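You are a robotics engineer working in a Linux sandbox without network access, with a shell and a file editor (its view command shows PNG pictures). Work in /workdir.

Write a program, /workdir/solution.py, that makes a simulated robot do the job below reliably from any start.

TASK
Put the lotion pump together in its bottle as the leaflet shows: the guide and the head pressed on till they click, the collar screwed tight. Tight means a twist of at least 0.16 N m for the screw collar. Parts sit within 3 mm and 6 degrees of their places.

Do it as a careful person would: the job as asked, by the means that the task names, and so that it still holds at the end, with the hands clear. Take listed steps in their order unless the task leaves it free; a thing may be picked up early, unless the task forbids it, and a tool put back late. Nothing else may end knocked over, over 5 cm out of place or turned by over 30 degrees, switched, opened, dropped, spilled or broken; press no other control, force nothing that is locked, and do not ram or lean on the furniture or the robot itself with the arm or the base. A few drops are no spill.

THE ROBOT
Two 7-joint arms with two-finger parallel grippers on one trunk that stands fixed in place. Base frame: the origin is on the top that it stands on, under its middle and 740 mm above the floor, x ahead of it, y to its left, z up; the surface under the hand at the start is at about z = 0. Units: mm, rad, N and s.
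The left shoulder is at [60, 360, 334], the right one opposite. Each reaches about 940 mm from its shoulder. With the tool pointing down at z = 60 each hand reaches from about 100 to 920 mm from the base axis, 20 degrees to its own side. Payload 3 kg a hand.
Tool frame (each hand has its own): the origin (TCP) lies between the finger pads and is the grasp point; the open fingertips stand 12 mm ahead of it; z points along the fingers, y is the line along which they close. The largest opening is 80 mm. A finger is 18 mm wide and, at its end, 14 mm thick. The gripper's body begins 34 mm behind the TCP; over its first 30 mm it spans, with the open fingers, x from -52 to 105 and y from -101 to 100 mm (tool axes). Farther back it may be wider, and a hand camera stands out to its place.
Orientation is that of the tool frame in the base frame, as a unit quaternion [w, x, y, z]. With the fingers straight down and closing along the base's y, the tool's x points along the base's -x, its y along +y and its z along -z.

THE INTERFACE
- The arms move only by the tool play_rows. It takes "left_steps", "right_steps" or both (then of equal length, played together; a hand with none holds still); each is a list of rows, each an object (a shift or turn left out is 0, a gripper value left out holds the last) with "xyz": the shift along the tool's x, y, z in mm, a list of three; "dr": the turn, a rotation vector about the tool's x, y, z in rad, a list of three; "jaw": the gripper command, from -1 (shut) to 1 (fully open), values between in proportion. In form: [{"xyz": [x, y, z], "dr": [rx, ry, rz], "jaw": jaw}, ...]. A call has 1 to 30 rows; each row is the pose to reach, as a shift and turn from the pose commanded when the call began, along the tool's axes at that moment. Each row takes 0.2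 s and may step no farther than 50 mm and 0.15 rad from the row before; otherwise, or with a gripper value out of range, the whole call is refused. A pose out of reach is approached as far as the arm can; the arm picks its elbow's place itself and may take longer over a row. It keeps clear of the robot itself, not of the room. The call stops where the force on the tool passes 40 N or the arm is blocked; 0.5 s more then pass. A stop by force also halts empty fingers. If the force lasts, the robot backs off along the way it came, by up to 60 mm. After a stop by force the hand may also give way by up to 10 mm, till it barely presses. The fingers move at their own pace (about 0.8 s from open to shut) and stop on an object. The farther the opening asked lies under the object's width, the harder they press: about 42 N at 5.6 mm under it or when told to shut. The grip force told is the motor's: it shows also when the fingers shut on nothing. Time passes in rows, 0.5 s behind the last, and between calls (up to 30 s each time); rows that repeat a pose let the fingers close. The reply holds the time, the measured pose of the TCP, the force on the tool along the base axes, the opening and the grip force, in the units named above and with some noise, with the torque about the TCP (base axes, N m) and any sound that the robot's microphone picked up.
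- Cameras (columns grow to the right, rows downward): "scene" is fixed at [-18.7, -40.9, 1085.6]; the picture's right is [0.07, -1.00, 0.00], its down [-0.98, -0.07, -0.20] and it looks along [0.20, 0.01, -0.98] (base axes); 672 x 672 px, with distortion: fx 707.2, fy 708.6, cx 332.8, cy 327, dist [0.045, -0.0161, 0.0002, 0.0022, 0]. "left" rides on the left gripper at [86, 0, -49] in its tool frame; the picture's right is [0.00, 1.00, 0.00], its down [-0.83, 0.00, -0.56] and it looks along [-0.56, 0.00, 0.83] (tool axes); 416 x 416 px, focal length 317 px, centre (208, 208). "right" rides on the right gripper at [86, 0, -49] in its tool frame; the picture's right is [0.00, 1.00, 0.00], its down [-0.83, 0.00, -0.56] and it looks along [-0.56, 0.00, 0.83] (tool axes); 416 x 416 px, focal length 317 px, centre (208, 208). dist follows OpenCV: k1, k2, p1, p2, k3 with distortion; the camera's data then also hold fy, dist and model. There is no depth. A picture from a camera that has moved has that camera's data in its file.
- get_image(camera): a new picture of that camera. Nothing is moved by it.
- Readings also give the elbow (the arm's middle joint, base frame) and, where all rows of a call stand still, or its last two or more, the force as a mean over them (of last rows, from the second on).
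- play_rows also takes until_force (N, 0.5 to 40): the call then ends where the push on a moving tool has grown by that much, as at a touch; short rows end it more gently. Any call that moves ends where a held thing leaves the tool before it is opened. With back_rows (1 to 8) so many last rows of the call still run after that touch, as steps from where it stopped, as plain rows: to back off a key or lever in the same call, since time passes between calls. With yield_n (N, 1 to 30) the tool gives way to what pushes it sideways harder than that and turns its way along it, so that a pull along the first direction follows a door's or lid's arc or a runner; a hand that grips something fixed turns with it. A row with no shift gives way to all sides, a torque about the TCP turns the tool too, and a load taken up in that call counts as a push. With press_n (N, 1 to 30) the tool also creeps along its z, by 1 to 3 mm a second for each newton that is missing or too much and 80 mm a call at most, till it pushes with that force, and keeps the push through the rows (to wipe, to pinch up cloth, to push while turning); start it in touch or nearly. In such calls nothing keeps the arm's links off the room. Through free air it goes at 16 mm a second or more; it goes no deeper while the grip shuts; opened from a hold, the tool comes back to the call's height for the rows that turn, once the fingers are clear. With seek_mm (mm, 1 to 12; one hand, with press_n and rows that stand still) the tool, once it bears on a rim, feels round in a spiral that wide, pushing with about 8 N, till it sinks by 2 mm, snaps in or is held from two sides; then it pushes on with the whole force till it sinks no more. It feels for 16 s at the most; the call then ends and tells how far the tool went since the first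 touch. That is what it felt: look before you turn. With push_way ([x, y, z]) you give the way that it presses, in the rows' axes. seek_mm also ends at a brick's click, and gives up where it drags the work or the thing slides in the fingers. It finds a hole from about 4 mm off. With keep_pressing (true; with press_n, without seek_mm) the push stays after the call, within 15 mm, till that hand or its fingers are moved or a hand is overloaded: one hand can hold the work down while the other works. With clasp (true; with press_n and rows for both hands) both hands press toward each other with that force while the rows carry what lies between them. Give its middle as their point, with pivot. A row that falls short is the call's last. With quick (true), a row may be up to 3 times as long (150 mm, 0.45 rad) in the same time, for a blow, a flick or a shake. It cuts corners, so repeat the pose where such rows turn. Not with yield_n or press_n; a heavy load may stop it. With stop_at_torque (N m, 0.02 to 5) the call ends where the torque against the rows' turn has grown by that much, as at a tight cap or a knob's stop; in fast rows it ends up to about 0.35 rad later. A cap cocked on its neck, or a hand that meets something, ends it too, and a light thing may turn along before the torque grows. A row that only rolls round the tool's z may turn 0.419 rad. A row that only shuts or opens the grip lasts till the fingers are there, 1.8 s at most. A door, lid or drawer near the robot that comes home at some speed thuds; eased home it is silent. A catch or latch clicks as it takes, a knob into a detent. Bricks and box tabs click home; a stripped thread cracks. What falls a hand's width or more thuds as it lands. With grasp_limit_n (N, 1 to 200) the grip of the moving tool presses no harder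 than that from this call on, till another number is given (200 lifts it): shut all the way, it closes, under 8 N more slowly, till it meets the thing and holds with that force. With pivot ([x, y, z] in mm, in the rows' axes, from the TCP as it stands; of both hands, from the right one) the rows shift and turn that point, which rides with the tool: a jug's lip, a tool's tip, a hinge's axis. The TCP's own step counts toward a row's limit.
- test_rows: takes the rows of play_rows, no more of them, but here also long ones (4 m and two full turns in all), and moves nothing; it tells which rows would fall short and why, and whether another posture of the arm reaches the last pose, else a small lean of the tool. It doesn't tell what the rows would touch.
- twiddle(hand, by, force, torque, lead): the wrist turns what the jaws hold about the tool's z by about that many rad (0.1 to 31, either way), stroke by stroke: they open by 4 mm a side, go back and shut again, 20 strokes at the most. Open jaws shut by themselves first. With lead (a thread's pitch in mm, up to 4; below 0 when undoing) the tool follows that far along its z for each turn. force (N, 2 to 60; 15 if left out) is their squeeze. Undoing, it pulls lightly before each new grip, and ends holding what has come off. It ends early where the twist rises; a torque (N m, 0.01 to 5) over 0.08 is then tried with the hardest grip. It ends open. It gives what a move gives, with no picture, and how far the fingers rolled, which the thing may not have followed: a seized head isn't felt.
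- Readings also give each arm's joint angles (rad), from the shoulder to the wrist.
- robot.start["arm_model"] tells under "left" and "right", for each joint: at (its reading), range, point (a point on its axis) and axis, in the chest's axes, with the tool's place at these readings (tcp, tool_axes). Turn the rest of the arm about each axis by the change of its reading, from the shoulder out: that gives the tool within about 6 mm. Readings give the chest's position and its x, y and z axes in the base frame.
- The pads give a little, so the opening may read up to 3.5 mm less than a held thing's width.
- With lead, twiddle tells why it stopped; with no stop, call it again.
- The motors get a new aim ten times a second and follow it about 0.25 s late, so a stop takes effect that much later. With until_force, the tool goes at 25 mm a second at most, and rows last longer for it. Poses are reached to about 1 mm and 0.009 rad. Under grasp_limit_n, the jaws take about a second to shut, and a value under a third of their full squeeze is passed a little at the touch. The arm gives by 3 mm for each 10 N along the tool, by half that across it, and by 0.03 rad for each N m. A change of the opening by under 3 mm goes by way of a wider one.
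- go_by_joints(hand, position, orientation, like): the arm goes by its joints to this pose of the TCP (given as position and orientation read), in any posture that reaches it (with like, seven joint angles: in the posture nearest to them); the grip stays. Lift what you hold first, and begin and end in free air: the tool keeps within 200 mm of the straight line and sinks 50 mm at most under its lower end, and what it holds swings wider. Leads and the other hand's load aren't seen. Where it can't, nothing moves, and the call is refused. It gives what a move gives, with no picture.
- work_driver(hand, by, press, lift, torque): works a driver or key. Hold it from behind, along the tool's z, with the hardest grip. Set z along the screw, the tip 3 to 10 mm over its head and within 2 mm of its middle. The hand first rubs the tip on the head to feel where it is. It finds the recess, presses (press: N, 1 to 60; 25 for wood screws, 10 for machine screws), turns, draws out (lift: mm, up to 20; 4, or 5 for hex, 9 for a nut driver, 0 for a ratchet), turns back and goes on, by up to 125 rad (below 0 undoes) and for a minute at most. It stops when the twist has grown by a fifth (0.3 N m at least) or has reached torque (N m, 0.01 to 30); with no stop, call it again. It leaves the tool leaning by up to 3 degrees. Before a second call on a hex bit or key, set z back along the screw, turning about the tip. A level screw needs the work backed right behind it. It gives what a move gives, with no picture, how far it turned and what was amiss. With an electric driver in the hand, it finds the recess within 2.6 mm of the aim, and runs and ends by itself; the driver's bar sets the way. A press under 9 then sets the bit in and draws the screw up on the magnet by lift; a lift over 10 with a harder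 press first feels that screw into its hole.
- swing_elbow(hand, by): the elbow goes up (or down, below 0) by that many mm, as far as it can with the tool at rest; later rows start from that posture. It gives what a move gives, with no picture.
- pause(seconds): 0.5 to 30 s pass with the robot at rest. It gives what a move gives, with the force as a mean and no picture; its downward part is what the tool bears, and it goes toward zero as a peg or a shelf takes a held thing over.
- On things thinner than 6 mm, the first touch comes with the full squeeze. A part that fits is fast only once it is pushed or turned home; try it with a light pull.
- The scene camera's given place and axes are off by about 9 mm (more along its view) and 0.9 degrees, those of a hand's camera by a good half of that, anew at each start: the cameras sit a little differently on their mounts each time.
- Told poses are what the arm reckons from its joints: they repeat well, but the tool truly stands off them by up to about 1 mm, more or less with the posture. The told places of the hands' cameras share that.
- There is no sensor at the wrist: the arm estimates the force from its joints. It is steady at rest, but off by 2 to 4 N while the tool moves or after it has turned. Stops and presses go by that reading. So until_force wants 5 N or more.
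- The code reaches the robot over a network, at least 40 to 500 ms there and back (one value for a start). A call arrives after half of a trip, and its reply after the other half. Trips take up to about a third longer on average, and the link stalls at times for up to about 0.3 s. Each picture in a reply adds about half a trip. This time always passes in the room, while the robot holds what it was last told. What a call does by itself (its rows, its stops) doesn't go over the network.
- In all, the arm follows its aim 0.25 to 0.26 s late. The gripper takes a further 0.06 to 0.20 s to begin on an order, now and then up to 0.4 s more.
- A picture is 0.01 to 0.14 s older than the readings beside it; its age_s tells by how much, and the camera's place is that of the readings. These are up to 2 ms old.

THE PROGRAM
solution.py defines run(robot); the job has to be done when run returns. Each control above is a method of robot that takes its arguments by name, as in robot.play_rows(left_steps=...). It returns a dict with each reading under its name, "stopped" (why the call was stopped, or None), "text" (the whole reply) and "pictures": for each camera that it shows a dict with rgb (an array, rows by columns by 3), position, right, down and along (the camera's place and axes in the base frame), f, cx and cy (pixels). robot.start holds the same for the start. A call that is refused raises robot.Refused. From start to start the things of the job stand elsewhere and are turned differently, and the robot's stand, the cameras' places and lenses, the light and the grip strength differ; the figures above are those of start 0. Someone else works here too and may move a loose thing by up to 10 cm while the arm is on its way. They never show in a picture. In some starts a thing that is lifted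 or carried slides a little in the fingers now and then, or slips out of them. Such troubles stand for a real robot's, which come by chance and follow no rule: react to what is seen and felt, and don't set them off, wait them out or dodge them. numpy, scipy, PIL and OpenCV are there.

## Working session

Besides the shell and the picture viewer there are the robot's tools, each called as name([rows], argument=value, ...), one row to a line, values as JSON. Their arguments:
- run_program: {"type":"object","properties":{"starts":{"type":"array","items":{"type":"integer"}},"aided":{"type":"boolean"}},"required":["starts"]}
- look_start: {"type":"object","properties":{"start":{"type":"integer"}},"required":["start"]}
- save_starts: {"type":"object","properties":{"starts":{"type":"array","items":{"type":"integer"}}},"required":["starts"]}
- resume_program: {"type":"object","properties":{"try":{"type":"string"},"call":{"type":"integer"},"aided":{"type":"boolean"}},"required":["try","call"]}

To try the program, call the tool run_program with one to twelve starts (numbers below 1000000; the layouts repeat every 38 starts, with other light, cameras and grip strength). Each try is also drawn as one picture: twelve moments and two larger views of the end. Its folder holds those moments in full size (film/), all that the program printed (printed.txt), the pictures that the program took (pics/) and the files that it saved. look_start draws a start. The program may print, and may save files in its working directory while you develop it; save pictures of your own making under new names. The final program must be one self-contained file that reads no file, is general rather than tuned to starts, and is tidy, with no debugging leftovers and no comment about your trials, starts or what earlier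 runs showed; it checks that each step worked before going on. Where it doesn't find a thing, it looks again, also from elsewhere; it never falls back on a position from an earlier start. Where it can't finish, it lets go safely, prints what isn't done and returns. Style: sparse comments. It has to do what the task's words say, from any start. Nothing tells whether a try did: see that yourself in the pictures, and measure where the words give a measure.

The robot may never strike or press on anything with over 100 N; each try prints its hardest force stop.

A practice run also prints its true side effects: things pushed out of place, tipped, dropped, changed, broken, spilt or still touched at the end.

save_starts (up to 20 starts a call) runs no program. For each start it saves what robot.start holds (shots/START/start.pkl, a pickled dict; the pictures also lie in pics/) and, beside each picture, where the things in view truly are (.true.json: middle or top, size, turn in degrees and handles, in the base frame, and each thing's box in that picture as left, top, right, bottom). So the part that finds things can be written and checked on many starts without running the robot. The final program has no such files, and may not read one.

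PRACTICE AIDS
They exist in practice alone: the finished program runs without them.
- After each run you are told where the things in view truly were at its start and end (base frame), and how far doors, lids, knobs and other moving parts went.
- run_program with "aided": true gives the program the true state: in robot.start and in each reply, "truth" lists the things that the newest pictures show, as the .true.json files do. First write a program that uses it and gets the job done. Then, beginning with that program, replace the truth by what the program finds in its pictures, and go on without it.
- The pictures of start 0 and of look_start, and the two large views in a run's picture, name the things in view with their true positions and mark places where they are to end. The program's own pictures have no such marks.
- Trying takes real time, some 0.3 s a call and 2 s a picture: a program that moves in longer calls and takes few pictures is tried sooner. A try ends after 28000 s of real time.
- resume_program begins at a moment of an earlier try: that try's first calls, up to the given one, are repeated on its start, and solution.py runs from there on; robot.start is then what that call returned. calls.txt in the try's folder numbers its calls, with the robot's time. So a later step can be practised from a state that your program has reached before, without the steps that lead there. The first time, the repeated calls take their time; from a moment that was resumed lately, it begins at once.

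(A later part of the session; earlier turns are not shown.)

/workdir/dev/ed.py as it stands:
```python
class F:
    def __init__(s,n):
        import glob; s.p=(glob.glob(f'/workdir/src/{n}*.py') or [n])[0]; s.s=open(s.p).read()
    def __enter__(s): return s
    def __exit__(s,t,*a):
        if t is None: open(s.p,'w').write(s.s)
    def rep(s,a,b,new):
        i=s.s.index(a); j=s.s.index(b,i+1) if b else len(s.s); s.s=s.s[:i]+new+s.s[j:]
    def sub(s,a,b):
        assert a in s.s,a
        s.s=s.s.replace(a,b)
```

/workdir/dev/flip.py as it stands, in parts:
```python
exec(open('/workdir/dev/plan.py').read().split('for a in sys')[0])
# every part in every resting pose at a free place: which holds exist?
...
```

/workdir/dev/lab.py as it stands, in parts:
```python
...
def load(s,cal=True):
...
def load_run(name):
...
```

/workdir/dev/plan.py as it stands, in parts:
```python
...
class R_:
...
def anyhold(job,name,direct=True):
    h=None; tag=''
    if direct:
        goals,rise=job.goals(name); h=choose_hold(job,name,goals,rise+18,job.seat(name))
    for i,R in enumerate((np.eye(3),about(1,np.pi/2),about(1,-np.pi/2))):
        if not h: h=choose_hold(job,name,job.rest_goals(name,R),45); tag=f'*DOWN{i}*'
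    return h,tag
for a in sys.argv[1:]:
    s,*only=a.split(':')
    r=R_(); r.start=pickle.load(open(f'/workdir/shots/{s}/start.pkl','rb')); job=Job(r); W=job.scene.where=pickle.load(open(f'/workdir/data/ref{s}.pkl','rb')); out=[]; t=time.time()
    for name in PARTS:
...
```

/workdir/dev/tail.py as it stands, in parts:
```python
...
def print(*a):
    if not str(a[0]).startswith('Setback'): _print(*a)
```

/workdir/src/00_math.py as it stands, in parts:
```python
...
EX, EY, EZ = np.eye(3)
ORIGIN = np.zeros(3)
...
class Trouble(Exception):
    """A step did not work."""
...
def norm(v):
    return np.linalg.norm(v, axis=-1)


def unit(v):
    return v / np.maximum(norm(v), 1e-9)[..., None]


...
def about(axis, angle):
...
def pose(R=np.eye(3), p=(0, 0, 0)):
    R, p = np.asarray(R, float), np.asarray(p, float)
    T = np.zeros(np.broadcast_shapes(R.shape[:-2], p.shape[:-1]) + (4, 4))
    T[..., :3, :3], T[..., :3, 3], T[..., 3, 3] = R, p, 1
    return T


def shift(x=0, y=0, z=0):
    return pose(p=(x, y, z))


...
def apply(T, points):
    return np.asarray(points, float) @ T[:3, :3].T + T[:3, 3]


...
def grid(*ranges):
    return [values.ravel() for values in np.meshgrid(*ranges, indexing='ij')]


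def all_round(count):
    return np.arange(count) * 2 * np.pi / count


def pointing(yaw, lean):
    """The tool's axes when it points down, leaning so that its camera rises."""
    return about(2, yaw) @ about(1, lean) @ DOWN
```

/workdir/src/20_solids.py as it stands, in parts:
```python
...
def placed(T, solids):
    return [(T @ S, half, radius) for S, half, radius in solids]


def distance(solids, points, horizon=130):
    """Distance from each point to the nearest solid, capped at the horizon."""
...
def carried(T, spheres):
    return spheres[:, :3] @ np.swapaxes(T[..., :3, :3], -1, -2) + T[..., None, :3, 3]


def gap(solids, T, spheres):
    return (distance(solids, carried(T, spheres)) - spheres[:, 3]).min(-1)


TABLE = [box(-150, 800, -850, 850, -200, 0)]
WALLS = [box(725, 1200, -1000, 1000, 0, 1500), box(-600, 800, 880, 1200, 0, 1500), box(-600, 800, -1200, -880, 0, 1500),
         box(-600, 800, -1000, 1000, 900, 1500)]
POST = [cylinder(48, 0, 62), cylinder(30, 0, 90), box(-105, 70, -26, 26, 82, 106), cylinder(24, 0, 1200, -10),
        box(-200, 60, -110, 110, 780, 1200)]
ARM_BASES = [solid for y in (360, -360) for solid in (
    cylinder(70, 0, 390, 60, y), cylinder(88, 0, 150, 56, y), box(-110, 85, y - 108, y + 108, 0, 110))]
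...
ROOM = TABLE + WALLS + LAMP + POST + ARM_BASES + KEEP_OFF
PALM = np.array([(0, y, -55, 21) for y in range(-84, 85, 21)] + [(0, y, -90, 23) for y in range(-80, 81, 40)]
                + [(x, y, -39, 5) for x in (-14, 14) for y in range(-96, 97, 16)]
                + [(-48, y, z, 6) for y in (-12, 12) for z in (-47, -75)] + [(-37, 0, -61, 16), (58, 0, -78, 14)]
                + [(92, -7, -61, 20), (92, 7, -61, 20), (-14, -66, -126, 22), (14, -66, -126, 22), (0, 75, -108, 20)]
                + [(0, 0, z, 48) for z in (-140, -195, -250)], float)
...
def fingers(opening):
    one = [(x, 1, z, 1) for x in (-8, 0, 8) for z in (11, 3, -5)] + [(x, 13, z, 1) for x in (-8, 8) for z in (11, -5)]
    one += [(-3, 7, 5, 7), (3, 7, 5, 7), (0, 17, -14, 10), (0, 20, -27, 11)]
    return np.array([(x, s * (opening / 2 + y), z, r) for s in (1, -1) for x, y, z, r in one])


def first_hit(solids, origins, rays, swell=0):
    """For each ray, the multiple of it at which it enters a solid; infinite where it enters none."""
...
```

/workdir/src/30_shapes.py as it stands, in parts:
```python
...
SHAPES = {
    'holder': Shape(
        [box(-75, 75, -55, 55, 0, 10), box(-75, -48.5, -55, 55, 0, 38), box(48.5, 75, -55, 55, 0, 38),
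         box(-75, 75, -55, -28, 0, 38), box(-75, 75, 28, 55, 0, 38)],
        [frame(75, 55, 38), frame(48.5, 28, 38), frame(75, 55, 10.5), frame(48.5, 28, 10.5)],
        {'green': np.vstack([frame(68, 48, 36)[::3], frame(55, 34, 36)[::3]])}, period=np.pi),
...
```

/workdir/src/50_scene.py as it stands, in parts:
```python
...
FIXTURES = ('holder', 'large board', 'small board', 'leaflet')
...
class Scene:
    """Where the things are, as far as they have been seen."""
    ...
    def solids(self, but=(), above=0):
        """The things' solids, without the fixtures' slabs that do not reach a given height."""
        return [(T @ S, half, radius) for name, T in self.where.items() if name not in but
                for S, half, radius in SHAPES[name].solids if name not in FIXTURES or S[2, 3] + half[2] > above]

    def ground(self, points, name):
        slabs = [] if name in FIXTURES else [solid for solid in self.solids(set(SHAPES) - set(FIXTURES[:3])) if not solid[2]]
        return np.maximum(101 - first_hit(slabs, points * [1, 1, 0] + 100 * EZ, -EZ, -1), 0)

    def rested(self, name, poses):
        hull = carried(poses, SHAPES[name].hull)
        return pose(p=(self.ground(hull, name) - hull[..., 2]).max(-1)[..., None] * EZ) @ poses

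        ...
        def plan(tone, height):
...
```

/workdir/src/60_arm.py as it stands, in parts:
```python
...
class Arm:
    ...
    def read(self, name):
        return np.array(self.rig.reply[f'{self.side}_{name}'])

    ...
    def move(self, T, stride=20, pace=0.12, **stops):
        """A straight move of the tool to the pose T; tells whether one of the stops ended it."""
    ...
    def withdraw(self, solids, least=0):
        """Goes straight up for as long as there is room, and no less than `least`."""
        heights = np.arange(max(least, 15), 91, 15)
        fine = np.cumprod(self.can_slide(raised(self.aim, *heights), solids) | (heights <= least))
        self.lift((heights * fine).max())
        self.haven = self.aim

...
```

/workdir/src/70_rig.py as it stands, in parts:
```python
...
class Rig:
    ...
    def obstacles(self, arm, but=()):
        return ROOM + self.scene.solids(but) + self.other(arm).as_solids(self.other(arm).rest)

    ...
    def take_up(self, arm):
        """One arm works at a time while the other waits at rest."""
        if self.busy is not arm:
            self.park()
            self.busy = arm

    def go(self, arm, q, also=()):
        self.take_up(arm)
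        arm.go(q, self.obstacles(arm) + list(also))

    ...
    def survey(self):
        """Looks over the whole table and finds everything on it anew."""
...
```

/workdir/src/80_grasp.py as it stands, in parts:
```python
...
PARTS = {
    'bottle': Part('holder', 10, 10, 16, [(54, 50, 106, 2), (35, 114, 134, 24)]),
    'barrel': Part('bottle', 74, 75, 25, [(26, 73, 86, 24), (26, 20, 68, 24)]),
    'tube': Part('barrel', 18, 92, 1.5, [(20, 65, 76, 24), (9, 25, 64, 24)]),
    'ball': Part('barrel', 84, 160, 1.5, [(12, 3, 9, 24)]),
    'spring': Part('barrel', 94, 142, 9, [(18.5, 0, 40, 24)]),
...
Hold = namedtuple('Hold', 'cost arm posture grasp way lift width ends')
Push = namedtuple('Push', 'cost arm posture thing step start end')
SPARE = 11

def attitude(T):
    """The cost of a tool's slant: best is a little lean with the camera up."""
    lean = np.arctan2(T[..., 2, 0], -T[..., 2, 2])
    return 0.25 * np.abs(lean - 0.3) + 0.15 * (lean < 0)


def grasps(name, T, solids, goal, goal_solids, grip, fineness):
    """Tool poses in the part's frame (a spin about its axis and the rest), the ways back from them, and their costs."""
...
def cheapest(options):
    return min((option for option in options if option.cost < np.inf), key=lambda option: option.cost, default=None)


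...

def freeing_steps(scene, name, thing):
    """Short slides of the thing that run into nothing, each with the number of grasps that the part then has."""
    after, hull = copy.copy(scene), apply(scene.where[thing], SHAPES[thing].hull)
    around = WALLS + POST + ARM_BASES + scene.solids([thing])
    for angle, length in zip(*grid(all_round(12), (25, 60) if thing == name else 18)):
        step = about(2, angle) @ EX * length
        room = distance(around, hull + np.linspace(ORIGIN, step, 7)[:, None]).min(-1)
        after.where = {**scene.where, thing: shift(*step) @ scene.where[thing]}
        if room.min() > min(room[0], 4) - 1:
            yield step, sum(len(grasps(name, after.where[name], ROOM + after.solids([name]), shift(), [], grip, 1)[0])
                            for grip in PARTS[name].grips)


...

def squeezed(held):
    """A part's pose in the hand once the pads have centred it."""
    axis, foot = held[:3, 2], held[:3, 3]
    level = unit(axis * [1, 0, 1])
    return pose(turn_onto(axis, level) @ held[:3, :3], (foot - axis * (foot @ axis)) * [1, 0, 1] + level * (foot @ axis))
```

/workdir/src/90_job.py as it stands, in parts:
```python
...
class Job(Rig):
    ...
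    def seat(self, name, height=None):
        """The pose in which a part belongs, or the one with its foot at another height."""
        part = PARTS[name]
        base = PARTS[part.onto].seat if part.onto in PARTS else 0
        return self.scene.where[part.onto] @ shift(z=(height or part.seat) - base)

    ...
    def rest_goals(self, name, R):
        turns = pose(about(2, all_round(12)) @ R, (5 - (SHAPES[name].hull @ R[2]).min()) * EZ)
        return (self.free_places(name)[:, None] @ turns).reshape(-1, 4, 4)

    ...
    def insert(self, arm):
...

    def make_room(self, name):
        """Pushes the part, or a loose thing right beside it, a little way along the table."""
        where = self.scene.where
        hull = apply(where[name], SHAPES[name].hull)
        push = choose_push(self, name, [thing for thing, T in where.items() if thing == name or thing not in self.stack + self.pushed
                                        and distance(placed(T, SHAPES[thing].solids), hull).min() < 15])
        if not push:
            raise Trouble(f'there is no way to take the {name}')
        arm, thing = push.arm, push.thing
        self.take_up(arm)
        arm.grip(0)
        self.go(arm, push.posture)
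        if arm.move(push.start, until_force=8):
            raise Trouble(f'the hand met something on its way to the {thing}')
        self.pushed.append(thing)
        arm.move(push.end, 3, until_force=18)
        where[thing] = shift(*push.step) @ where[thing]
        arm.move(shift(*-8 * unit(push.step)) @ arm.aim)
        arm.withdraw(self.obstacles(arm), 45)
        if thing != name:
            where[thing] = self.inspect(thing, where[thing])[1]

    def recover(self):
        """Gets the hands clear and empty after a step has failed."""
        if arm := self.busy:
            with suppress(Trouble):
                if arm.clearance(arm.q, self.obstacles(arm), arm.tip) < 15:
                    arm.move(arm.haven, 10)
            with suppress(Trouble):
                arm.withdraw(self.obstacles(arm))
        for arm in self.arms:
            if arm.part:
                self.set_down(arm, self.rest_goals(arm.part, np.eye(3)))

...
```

View /tmp/a.png

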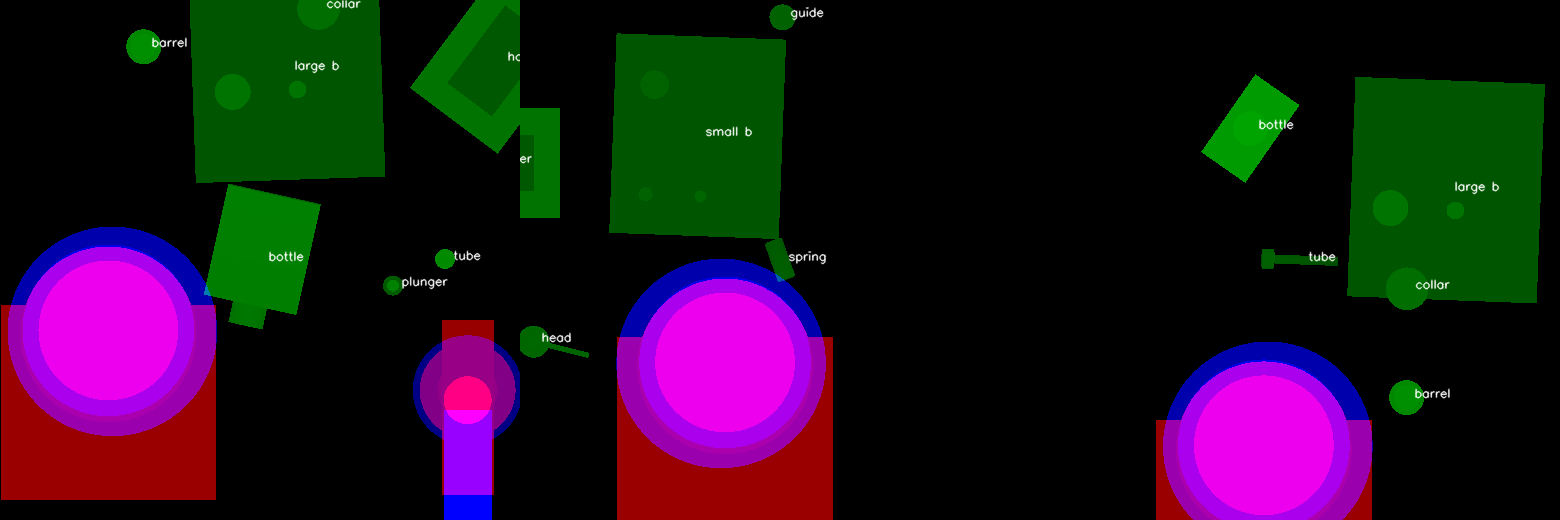

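```bash
cd /workdir; cat > /tmp/e.py <<'E'
import sys; sys.path.insert(0,'dev')
from ed import F
with F('80') as f:
    f.sub("Push = namedtuple('Push', 'cost arm posture thing step start end')\n","")
    f.rep("def freeing_steps(","def squeezed(","")
with F('90') as f:
    f.sub("(5 - (SHAPES[name].hull @ R[2]).min())","(8 - (SHAPES[name].hull @ R[2]).min())")
    f.rep("    def make_room(","    def recover",'''    def make_room(self, name):
        """Pushes the part, or a loose thing beside it, a little way along the table."""
        push = choose_push(self, name)
        if not push:
            raise Trouble(f'there is no way to take the {name}')
        arm, thing = push.arm, push.thing
        self.take_up(arm)
        arm.grip(0)
        self.go(arm, push.posture)
        if arm.move(push.start, until_force=8):
            raise Trouble(f'the hand met something on its way to the {thing}')
        self.pushed.append(thing)
        arm.move(shift(*push.step) @ push.start, 3, until_force=18)
        self.scene.where[thing] = push.end
        arm.move(shift(*-8 * unit(push.step)) @ arm.aim)
        arm.withdraw(self.obstacles(arm), 45)
        if thing != name:
            self.survey()

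''')
with F('dev/plan.py') as f:
    f.rep("            if not h:\n                hull=","            if h:","""            job.pushed=[]
            while not h and len(job.pushed)<5:
                p=choose_push(job,name)
                if not p: break
                job.pushed.append(p.thing)
                out.append(f'\\n PUSH {p.thing} {p.arm.side} {p.cost:.1f} {p.step} at {p.start[:3,3]} z{p.start[:3,2]} -> {p.end[:3,3]} {p.end[:3,2]}\\n'); W[p.thing]=p.end; h,tag=anyhold(job,name)
""")
open('src/85_push.py','w').write('''# Making room for the fingers by pushing

Push = namedtuple('Push', 'cost arm posture thing start step end')


def slides(scene, thing, lengths):
    """Pushes that run the thing into nothing: the point touched, the step, and the pose that it roughly ends in."""
    shape, T = SHAPES[thing], scene.where[thing]
    own, around, centre = placed(T, shape.solids), WALLS + POST + ARM_BASES + scene.solids([thing]), shape.centre(T)
    for share, angle, length in zip(*grid((0.1, 0.3, 0.5, 0.7, 0.9) if abs(T[2, 2]) < 0.7 else 0.5, all_round(12), lengths)):
        way, aim = about(2, angle) @ EX, apply(T, share * shape.height * EZ)
        aim[2] = aim[2] if abs(T[2, 2]) < 0.7 else scene.ground(centre, thing) + 6
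        touch = aim - way * max(200 - first_hit(own, aim - 200 * way, way), 0)
        lever = (touch - centre) * [1, 1, 0]
        steps = np.linspace(ORIGIN, way * length, 7)
        poses = pose(about(2, np.cross(lever, steps)[:, 2] / (lever @ lever + shape.size ** 2 / 4)), touch + steps) @ shift(*-touch) @ T
        room = distance(around, carried(poses, shape.hull)).min(-1)
        if room.min() > min(room[0], 4) - 2 and distance(own, touch - 10 * way) > 7:
            yield touch, way * length, poses[-1]


def plan_push(rig, thing, touch, step, end):
    """The cheapest way for either arm to make the push with shut fingertips."""
    yaw, lean, roll, height = grid(all_round(24), (-0.5, -0.35, -0.2, 0, 0.25, 0.5, 0.8), (-0.25, 0, 0.25), (3, 11))
    R, tip, way = about(2, yaw) @ about(0, roll) @ pointing(0, lean), fingers(0), unit(step)
    points = carried(pose(R), tip)
    leading = points[np.arange(len(R)), (points @ (way - 1.5 * EZ)).argmax(1)]
    places = touch - 8 * way - np.outer(leading @ way, way)
    places[:, 2] = rig.scene.ground(touch + 3 * way, thing) + height + 1 - points[..., 2].min(1)
    paths = pose(R[:, None], places[:, None] + [70 * EZ, 30 * EZ, ORIGIN, step / 2, step + 8 * way, step + 45 * EZ])
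    own = placed(rig.scene.where[thing], SHAPES[thing].solids)
    room = np.minimum.reduce([gap(ROOM + rig.scene.solids([thing]), paths, np.vstack([tip, PALM + [0, 0, 0, 2]])).min(1),
                              gap(own, paths[:, :3], np.vstack([tip, PALM + [0, 0, 0, 10]])).min(1),
                              touch[2] + 4 - places[:, 2] - leading[:, 2]])
    costs = attitude(pose(R)) + np.abs(roll) + np.abs(R[:, :, :2].swapaxes(1, 2) @ way).min(1) + height / 50
    pushes, paths, costs = [], paths[room > 0.9], costs[room > 0.9]
    for arm in rig.arms * (len(paths) > 0):
        postures, reaching = arm.plan(paths, rig.obstacles(arm, [thing]), tip)
        k = np.argmin(costs + reaching)
        pushes.append(Push(costs[k] + reaching[k], arm, postures[k], thing, paths[k, 2], step + 8 * way, end))
    return cheapest(pushes)


def choose_push(rig, name):
    """The push, on the part or a loose thing near it, that leaves the hand the most room to take the part."""
    scene, after = rig.scene, Scene()
    hands = []
    for grip in PARTS[name].grips:
        spins, G = grasps(name, scene.where[name], TABLE, scene.where[name], [], grip, 2)[:2]
        hands += [(spins @ G, np.vstack([fingers(grip[0] + SPARE), PALM + [0, 0, 0, 2]]))] * (len(G) > 0)

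    def ease(thing, T):
        after.where = {**scene.where, thing: T}
        rooms = np.concatenate([gap(ROOM[1:] + after.solids([name]), after.where[name] @ G, hand) for G, hand in hands] + [[-99]])
        return np.sort(rooms.clip(None, 12))[-12:].mean()

    options, now = [], ease(name, scene.where[name])
    for thing, T in scene.where.items():
        near = distance(placed(T, SHAPES[thing].solids), SHAPES[name].centre(scene.where[name])) < 125
        if thing == name or near and thing not in rig.stack + rig.pushed:
            for touch, step, end in slides(scene, thing, 20 if thing in FIXTURES else (25, 45, 70)):
                options.append((ease(thing, end) - now - norm(step) / 40 - (thing != name), thing, touch, step, end))
    pushes = (plan_push(rig, *option) for gain, *option in sorted(options, key=lambda option: -option[0]) if gain > 0)
    return next(filter(None, pushes), None)
''')
E
python3 /tmp/e.py; python3 dev/plan.py 13:bottle 5:ball 36:spring; cat > /tmp/v.py <<'E'
exec(open('/workdir/dev/plan.py').read().split('for a in sys')[0])
r=R_(); r.start=pickle.load(open(f'/workdir/shots/0/start.pkl','rb')); job=Job(r); x=load_run('037_14').raw[-1]; job.scene.where=x['where']; job.stack=x['stack']
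p=choose_push(job,'tube'); print(p.cost,p.thing,p.step,p.start[:3,3],p.end); job.scene.where[p.thing]=p.end; print(anyhold(job,'tube')[0].cost)
E
python3 /tmp/v.py
```

```text
13 
 PUSH bottle right 1.0 [16.5  28.58  0.  ] at [147.15 134.71  24.64] z[ 0.06  0.24 -0.97] -> [198.31 222.71  31.19] [-1.   -0.01 -0.04]
 **bottle NONE** 13s
5 **ball NONE** 5s
36 **spring NONE** 8s
0.5068628921724568 tube [-33.   0.   0.] [265.15 293.08  15.  ] [[ -0.82  -0.05   0.57 216.01]
 [  0.58  -0.07   0.81 289.35]
 [ -0.     1.     0.09   3.93]
 [  0.     0.     0.     1.  ]]
3.1407298769675713
```

```bash
cd /workdir; cat > dev/pushes.py <<'E'
exec(open('/workdir/dev/plan.py').read().split('for a in sys')[0])
src=open('/workdir/src/85_push.py').read()
src=src[:src.index("    pushes = (plan_push")]+'''    print(name,'now',now,len(options),[len(G) for G,_ in hands]); k=0
    for gain,*o in sorted(options,key=lambda o:-o[0]):
        p=plan_push(rig,*o); k+=1
        if k<6 or p and k<40: print(f'  {gain:.1f}',o[0],o[1].round(),o[2].round(),o[3][:3,2].round(1),DBG[-1],p and round(p.cost,1))
'''
src=src.replace("    costs = attitude(pose(R))","    DBG.append(room.max().round(1))\n    costs = attitude(pose(R))"); DBG=[]
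exec(src)
for a in sys.argv[1:]:
    s,name=a.split(':')
    r=R_(); r.start=pickle.load(open(f'/workdir/shots/{s}/start.pkl','rb')); job=Job(r); W=job.scene.where=pickle.load(open(f'/workdir/data/ref{s}.pkl','rb'))
    for n in PARTS:
        if n==name: break
        W[n]=job.seat(n); job.stack.append(n)
    W[name]=job.scene.rested(name,W[name]); choose_push(job,name)
E
python3 dev/pushes.py 13:bottle 5:ball 36:spring
```

```text
bottle now -47.88813718159994 38 [80]
  51.6 bottle [103. 263.  27.] [-35. -61.   0.] [-0.9 -0.4 -0. ] -33.4 None
  49.6 bottle [129. 257.  28.] [-35. -61.   0.] [-1.  -0.2 -0. ] -18.2 None
  44.5 bottle [104. 263.  28.] [ -0. -45.   0.] [-1.  0. -0.] -31.9 None
  43.8 bottle [129. 257.  28.] [-23. -39.   0.] [-1.  -0.1 -0. ] -18.2 None
  43.2 bottle [131. 257.  29.] [ -0. -70.   0.] [-1.   0.2 -0. ] -24.7 None
  4.3 bottle [158. 153.  31.] [13. 22.  0.] [-1. -0. -0.] 6.9 1.0
  -1.5 large board [213. 119.   6.] [17. 10.  0.] [0. 0. 1.] 3.0 0.8
  -1.5 large board [265.  84.   6.] [10. 17.  0.] [0. 0. 1.] 3.0 0.3
  -1.5 large board [321.  86.   6.] [ 0. 20.  0.] [0. 0. 1.] 3.0 0.3
  -1.5 large board [375.  88.   6.] [-10.  17.   0.] [0. 0. 1.] 3.0 0.2
  -1.5 large board [433. 116.   6.] [-17.  10.   0.] [0. 0. 1.] 3.0 0.3
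  -1.5 large board [431. 181.   6.] [-20.   0.   0.] [0. 0. 1.] 3.0 0.2
  -1.5 large board [429. 244.   6.] [-17. -10.   0.] [0. 0. 1.] 3.0 0.3
  -1.5 large board [377. 278.   6.] [-10. -17.   0.] [0. 0. 1.] 3.0 0.3
  -1.5 large board [267. 274.   6.] [ 10. -17.   0.] [0. 0. 1.] 3.0 1.0
  -10.0 bottle [132. 159.  30.] [13. 22.  0.] [-1.   0.1 -0. ] 4.5 1.6
ball now -4.474624991416931 58 [336]
  10.2 leaflet [449. -62.   6.] [20.  0.  0.] [0. 0. 1.] 0.5 None
  8.7 leaflet [449. -62.   6.] [17. 10.  0.] [0. 0. 1.] 0.7 None
  7.6 leaflet [449. -62.   6.] [ 17. -10.   0.] [0. 0. 1.] -1.1 None
  6.9 ball [445. -36.   6.] [-22.  12.   0.] [0. 0. 1.] -6.3 None
  5.8 ball [443. -38.   6.] [-22.  39.   0.] [0. 0. 1.] -4.9 None
  -1.5 plunger [340. -75.  15.] [-22.  12.   0.] [0. 0. 1.] 3.0 0.3
  -1.5 plunger [341. -70.  15.] [-25.   0.   0.] [0. 0. 1.] 2.8 0.2
  -1.5 plunger [340. -65.  15.] [-22. -12.   0.] [0. 0. 1.] 3.0 0.2
  -1.5 plunger [336. -62.  15.] [-13. -22.   0.] [0. 0. 1.] 3.0 0.3
  -1.5 plunger [331. -60.  15.] [ -0. -25.   0.] [0. 0. 1.] 3.0 0.3
  -1.5 plunger [326. -62.  15.] [ 13. -22.   0.] [0. 0. 1.] 3.0 0.4
  -1.5 small board [207. -14.   6.] [20.  0.  0.] [0. 0. 1.] 3.0 0.3
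  -1.5 small board [208. -71.   6.] [17. 10.  0.] [0. 0. 1.] 3.0 0.3
  -1.5 small board [ 257. -100.    6.] [10. 17.  0.] [0. 0. 1.] 3.0 0.4
  -1.5 small board [307. -99.   6.] [ 0. 20.  0.] [0. 0. 1.] 3.0 0.3
  -1.5 small board [355. -98.   6.] [-10.  17.   0.] [0. 0. 1.] 2.7 0.3
  -1.5 small board [407. -14.   6.] [-20.   0.   0.] [0. 0. 1.] 3.0 0.6
  -1.5 small board [406.  43.   6.] [-17. -10.   0.] [0. 0. 1.] 3.0 0.5
  -1.5 plunger [336. -79.  15.] [-12.  22.   0.] [0. 0. 1.] 3.0 0.3
  -1.6 plunger [322. -65.  15.] [ 22. -13.   0.] [0. 0. 1.] 3.0 0.5
  -2.0 plunger [331. -80.  15.] [ 0. 25.  0.] [0. 0. 1.] 3.0 0.3
  -2.0 plunger [336. -79.  15.] [-22.  39.   0.] [0. 0. 1.] 3.0 0.3
  -2.0 plunger [340. -75.  15.] [-39.  22.   0.] [0. 0. 1.] 3.0 0.3
  -2.0 plunger [341. -70.  15.] [-45.   0.   0.] [0. 0. 1.] 2.8 0.3
  -2.0 plunger [340. -65.  15.] [-39. -22.   0.] [0. 0. 1.] 3.0 0.2
  -2.0 plunger [336. -62.  15.] [-23. -39.   0.] [0. 0. 1.] 3.0 0.3
  -2.0 plunger [331. -60.  15.] [ -0. -45.   0.] [0. 0. 1.] 3.0 0.3
  -2.0 plunger [321. -70.  15.] [25.  0.  0.] [0. 0. 1.] 3.0 0.4
  -2.1 plunger [326. -79.  15.] [13. 22.  0.] [0. 0. 1.] 3.0 0.3
  -2.3 plunger [322. -75.  15.] [22. 12.  0.] [0. 0. 1.] 3.0 0.3
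spring now -30.372018814086914 56 [84]
  40.6 spring [ 150. -410.   13.] [ 35. -61.   0.] [ 0.6 -0.8  0.1] -26.2 None
  40.3 spring [ 155. -408.   13.] [ -0. -70.   0.] [ 0.9 -0.5  0.1] -22.0 None
  35.8 spring [ 158. -407.   12.] [ 35. -61.   0.] [-0.9 -0.3  0.1] -22.0 None
  33.8 spring [ 155. -408.   13.] [ -0. -45.   0.] [ 0.2 -1.   0.1] -22.0 None
  27.2 spring [ 170. -403.   11.] [ -0. -70.   0.] [-0.3  0.9  0.1] -9.9 None
  -1.5 small board [ 239. -416.    6.] [10. 17.  0.] [0. 0. 1.] 3.0 0.5
  -1.5 small board [ 287. -418.    6.] [ 0. 20.  0.] [0. 0. 1.] 3.0 0.6
  -1.5 small board [ 335. -249.    6.] [-10. -17.   0.] [0. 0. 1.] 3.0 0.4
  -1.5 small board [ 287. -247.    6.] [ -0. -20.   0.] [0. 0. 1.] 3.0 0.5
  -1.5 small board [ 236. -246.    6.] [ 10. -17.   0.] [0. 0. 1.] 3.0 0.7
```

```bash
cd /workdir; cat > /tmp/e.py <<'E'
import sys; sys.path.insert(0,'dev')
from ed import F
with F('85') as f:
    f.rep("    yaw, lean, roll, height = grid(","    costs = attitude",'''    top = touch[2] + min((touch[2] - rig.scene.ground(touch + unit(step) * 3, thing)) / 4, 15)
    yaw, lean, roll, height = grid(all_round(24), np.arange(-0.75, 1.1, 0.15), (-0.3, 0, 0.3), (top, top - 4.5, top - 9))
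    R, tip, way = about(2, yaw) @ about(0, roll) @ pointing(0, lean), fingers(0), unit(step)
    points = carried(pose(R), tip)
    leading = (points * softmax(points @ (way - 1.5 * EZ), 1)[..., None]).sum(1)
    places = touch - 9 * way - leading
    places[:, 2] = height + 1 - points[..., 2].min(1)
    paths = pose(R[:, None], places[:, None] + [70 * EZ, 30 * EZ, ORIGIN, step / 2, step + 8 * way, step + 45 * EZ])
    own = placed(rig.scene.where[thing], SHAPES[thing].solids)
    room = np.minimum(gap(ROOM + rig.scene.solids([thing]), paths, np.vstack([tip, PALM + [0, 0, 0, 2]])).min(1),
                      gap(own, paths[:, :3], np.vstack([tip, PALM + [0, 0, 0, 10]])).min(1))
''')
    f.sub("+ height / 50","+ height / 20")
with F('00') as f:
    f.sub("from scipy.spatial.transform import Rotation\n","from scipy.spatial.transform import Rotation\nfrom scipy.special import softmax\n")
E
python3 /tmp/e.py; sed -i 's/if k<6 or p and k<40:/if gain<0: break\n        if 1:/' dev/pushes.py; time python3 dev/pushes.py 13:bottle 5:ball 36:spring
```

```text
bottle now -47.88813718159994 38 [80]
  51.6 bottle [103. 263.  27.] [-35. -61.   0.] [-0.9 -0.4 -0. ] -25.9 None
  49.6 bottle [129. 257.  28.] [-35. -61.   0.] [-1.  -0.2 -0. ] -6.1 None
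  44.5 bottle [104. 263.  28.] [ -0. -45.   0.] [-1.  0. -0.] -27.0 None
  43.8 bottle [129. 257.  28.] [-23. -39.   0.] [-1.  -0.1 -0. ] -6.1 None
  43.2 bottle [131. 257.  29.] [ -0. -70.   0.] [-1.   0.2 -0. ] -9.2 None
  41.0 bottle [103. 263.  27.] [-23. -39.   0.] [-1.  -0.2 -0. ] -25.9 None
  39.9 bottle [155. 251.  29.] [-35. -61.   0.] [-1.   0.2 -0. ] 5.4 2.6
  38.6 bottle [131. 257.  29.] [ -0. -45.   0.] [-1.   0.2 -0. ] -9.2 None
  36.9 bottle [157. 251.  30.] [ -0. -70.   0.] [-0.8  0.6 -0. ] 5.5 3.0
  35.5 bottle [155. 251.  29.] [-23. -39.   0.] [-1.   0.2 -0. ] 5.4 2.6
  32.5 bottle [129. 257.  28.] [-13. -22.   0.] [-1.   0.1 -0. ] -6.1 None
  32.3 bottle [103. 263.  27.] [-13. -22.   0.] [-1. -0. -0.] -25.9 None
  30.3 bottle [ 78. 238.  27.] [ -0. -25.   0.] [-1. -0. -0.] -8.2 None
  29.6 bottle [104. 263.  28.] [ -0. -25.   0.] [-1.   0.1 -0. ] -27.0 None
  25.9 bottle [182. 245.  30.] [-35. -61.   0.] [-0.9  0.5 -0. ] 7.6 2.3
  24.3 bottle [131. 257.  29.] [ -0. -25.   0.] [-1.   0.2 -0. ] -9.2 None
  21.9 bottle [157. 251.  30.] [ -0. -45.   0.] [-0.9  0.5 -0. ] 5.5 3.0
  21.5 bottle [155. 251.  29.] [-13. -22.   0.] [-1.   0.2 -0. ] 5.4 2.6
  17.5 bottle [183. 245.  31.] [ -0. -70.   0.] [-0.7  0.7 -0. ] 7.6 2.1
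  15.8 bottle [182. 245.  30.] [-23. -39.   0.] [-0.9  0.4 -0. ] 7.6 2.3
  11.3 bottle [157. 251.  30.] [ -0. -25.   0.] [-0.9  0.4 -0. ] 5.5 3.0
  8.3 bottle [182. 245.  30.] [-13. -22.   0.] [-0.9  0.3 -0. ] 7.6 2.3
  8.0 bottle [183. 245.  31.] [ -0. -45.   0.] [-0.8  0.6 -0. ] 7.6 2.1
  4.3 bottle [158. 153.  31.] [13. 22.  0.] [-1. -0. -0.] 7.6 1.8
  1.3 bottle [183. 245.  31.] [ -0. -25.   0.] [-0.9  0.4 -0. ] 7.6 2.1
ball now -4.474624991416931 58 [336]
  10.2 leaflet [449. -62.   6.] [20.  0.  0.] [0. 0. 1.] 6.7 0.9
  8.7 leaflet [449. -62.   6.] [17. 10.  0.] [0. 0. 1.] 6.9 1.1
  7.6 leaflet [449. -62.   6.] [ 17. -10.   0.] [0. 0. 1.] 3.7 1.2
  6.9 ball [445. -36.   6.] [-22.  12.   0.] [0. 0. 1.] -6.2 None
  5.8 ball [443. -38.   6.] [-22.  39.   0.] [0. 0. 1.] -2.5 None
  4.9 ball [443. -38.   6.] [-12.  22.   0.] [0. 0. 1.] -2.3 None
  4.8 ball [443. -30.   6.] [-13. -22.   0.] [0. 0. 1.] -3.0 None
  3.8 ball [445. -32.   6.] [-22. -12.   0.] [0. 0. 1.] -7.4 None
  3.0 ball [445. -34.   6.] [-25.   0.   0.] [0. 0. 1.] -7.6 None
  0.9 ball [443. -30.   6.] [-23. -39.   0.] [0. 0. 1.] -3.9 None
spring now -30.372018814086914 56 [84]
  40.6 spring [ 150. -410.   13.] [ 35. -61.   0.] [ 0.6 -0.8  0.1] -18.6 None
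  40.3 spring [ 155. -408.   13.] [ -0. -70.   0.] [ 0.9 -0.5  0.1] -7.6 None
  35.8 spring [ 158. -407.   12.] [ 35. -61.   0.] [-0.9 -0.3  0.1] -12.2 None
  33.8 spring [ 155. -408.   13.] [ -0. -45.   0.] [ 0.2 -1.   0.1] -7.6 None
  27.2 spring [ 170. -403.   11.] [ -0. -70.   0.] [-0.3  0.9  0.1] 0.6 None
  26.5 spring [ 165. -404.   11.] [ 23. -39.   0.] [-0.5  0.9  0.1] -8.4 None
  25.1 spring [ 148. -411.   14.] [ -0. -45.   0.] [ 0.6 -0.8  0.1] -13.5 None
  23.3 spring [ 150. -410.   13.] [ 23. -39.   0.] [-0.1 -1.   0.1] -18.6 None
  20.3 spring [ 158. -407.   12.] [ 23. -39.   0.] [-0.9 -0.3  0.1] -12.2 None
  17.8 spring [ 178. -400.   10.] [ -0. -70.   0.] [-0.1  1.   0.1] 3.1 None
  17.6 spring [ 170. -403.   11.] [ -0. -45.   0.] [-0.8  0.6  0.1] 0.6 None
  17.4 spring [ 165. -404.   11.] [ 13. -22.   0.] [-0.9  0.4  0.1] -8.4 None
  14.4 spring [ 148. -411.   14.] [ -0. -70.   0.] [1.  0.1 0.1] -13.5 None
  12.8 spring [ 173. -402.   10.] [ 13. -22.   0.] [-0.8  0.6  0.1] -6.3 None
  11.5 spring [ 178. -400.   10.] [ -0. -45.   0.] [-0.7  0.7  0.1] 3.1 None
  11.1 spring [ 170. -403.   11.] [ -0. -25.   0.] [-1.   0.2  0.1] 0.6 None
  10.0 spring [ 158. -407.   12.] [ 13. -22.   0.] [-0.9 -0.3  0.1] -12.2 None
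  9.7 spring [ 165. -404.   11.] [ 35. -61.   0.] [0.3 0.9 0.1] -8.4 None
  9.0 spring [ 163. -405.   12.] [ -0. -70.   0.] [-0.9 -0.3  0.1] -2.8 None
  7.9 spring [ 177. -400.   11.] [-35. -61.   0.] [-0.9  0.3  0.1] 4.4 1.7
  6.0 spring [ 178. -400.   10.] [ -0. -25.   0.] [-0.9  0.3  0.1] 3.1 None
  2.8 spring [ 180. -405.   10.] [-35. -61.   0.] [-0.5  0.8  0.1] 3.1 2.1
  1.3 spring [ 177. -400.   11.] [-23. -39.   0.] [-1.   0.1  0.1] 4.4 1.7
  0.2 spring [ 180. -405.   10.] [-13. -22.   0.] [-1.   0.1  0.1] 3.1 2.1
real	0m54.354s
user	1m34.654s
sys	0m2.289s
```

```bash
cd /workdir && ls && wc -l src/*.py && ls runs | tail -20 && nproc
```

```text
build.py
data
dev
pics
runs
shots
solution.py
src
start0
view
   96 src/00_math.py
   79 src/10_kin.py
   85 src/20_solids.py
  158 src/30_shapes.py
  207 src/40_view.py
  152 src/50_scene.py
   33 src/55_calibrate.py
  206 src/60_arm.py
  159 src/70_rig.py
  101 src/80_grasp.py
   64 src/85_push.py
  403 src/90_job.py
 1743 total
037_start14
037_start2
037_start4
037_start6
037_start7
037_start8
037_start9
038_start1
038_start10
038_start16
038_start19
038_start23
038_start25
038_start26
038_start27
038_start30
038_start31
038_start6
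038_start9
039_start10
2
```

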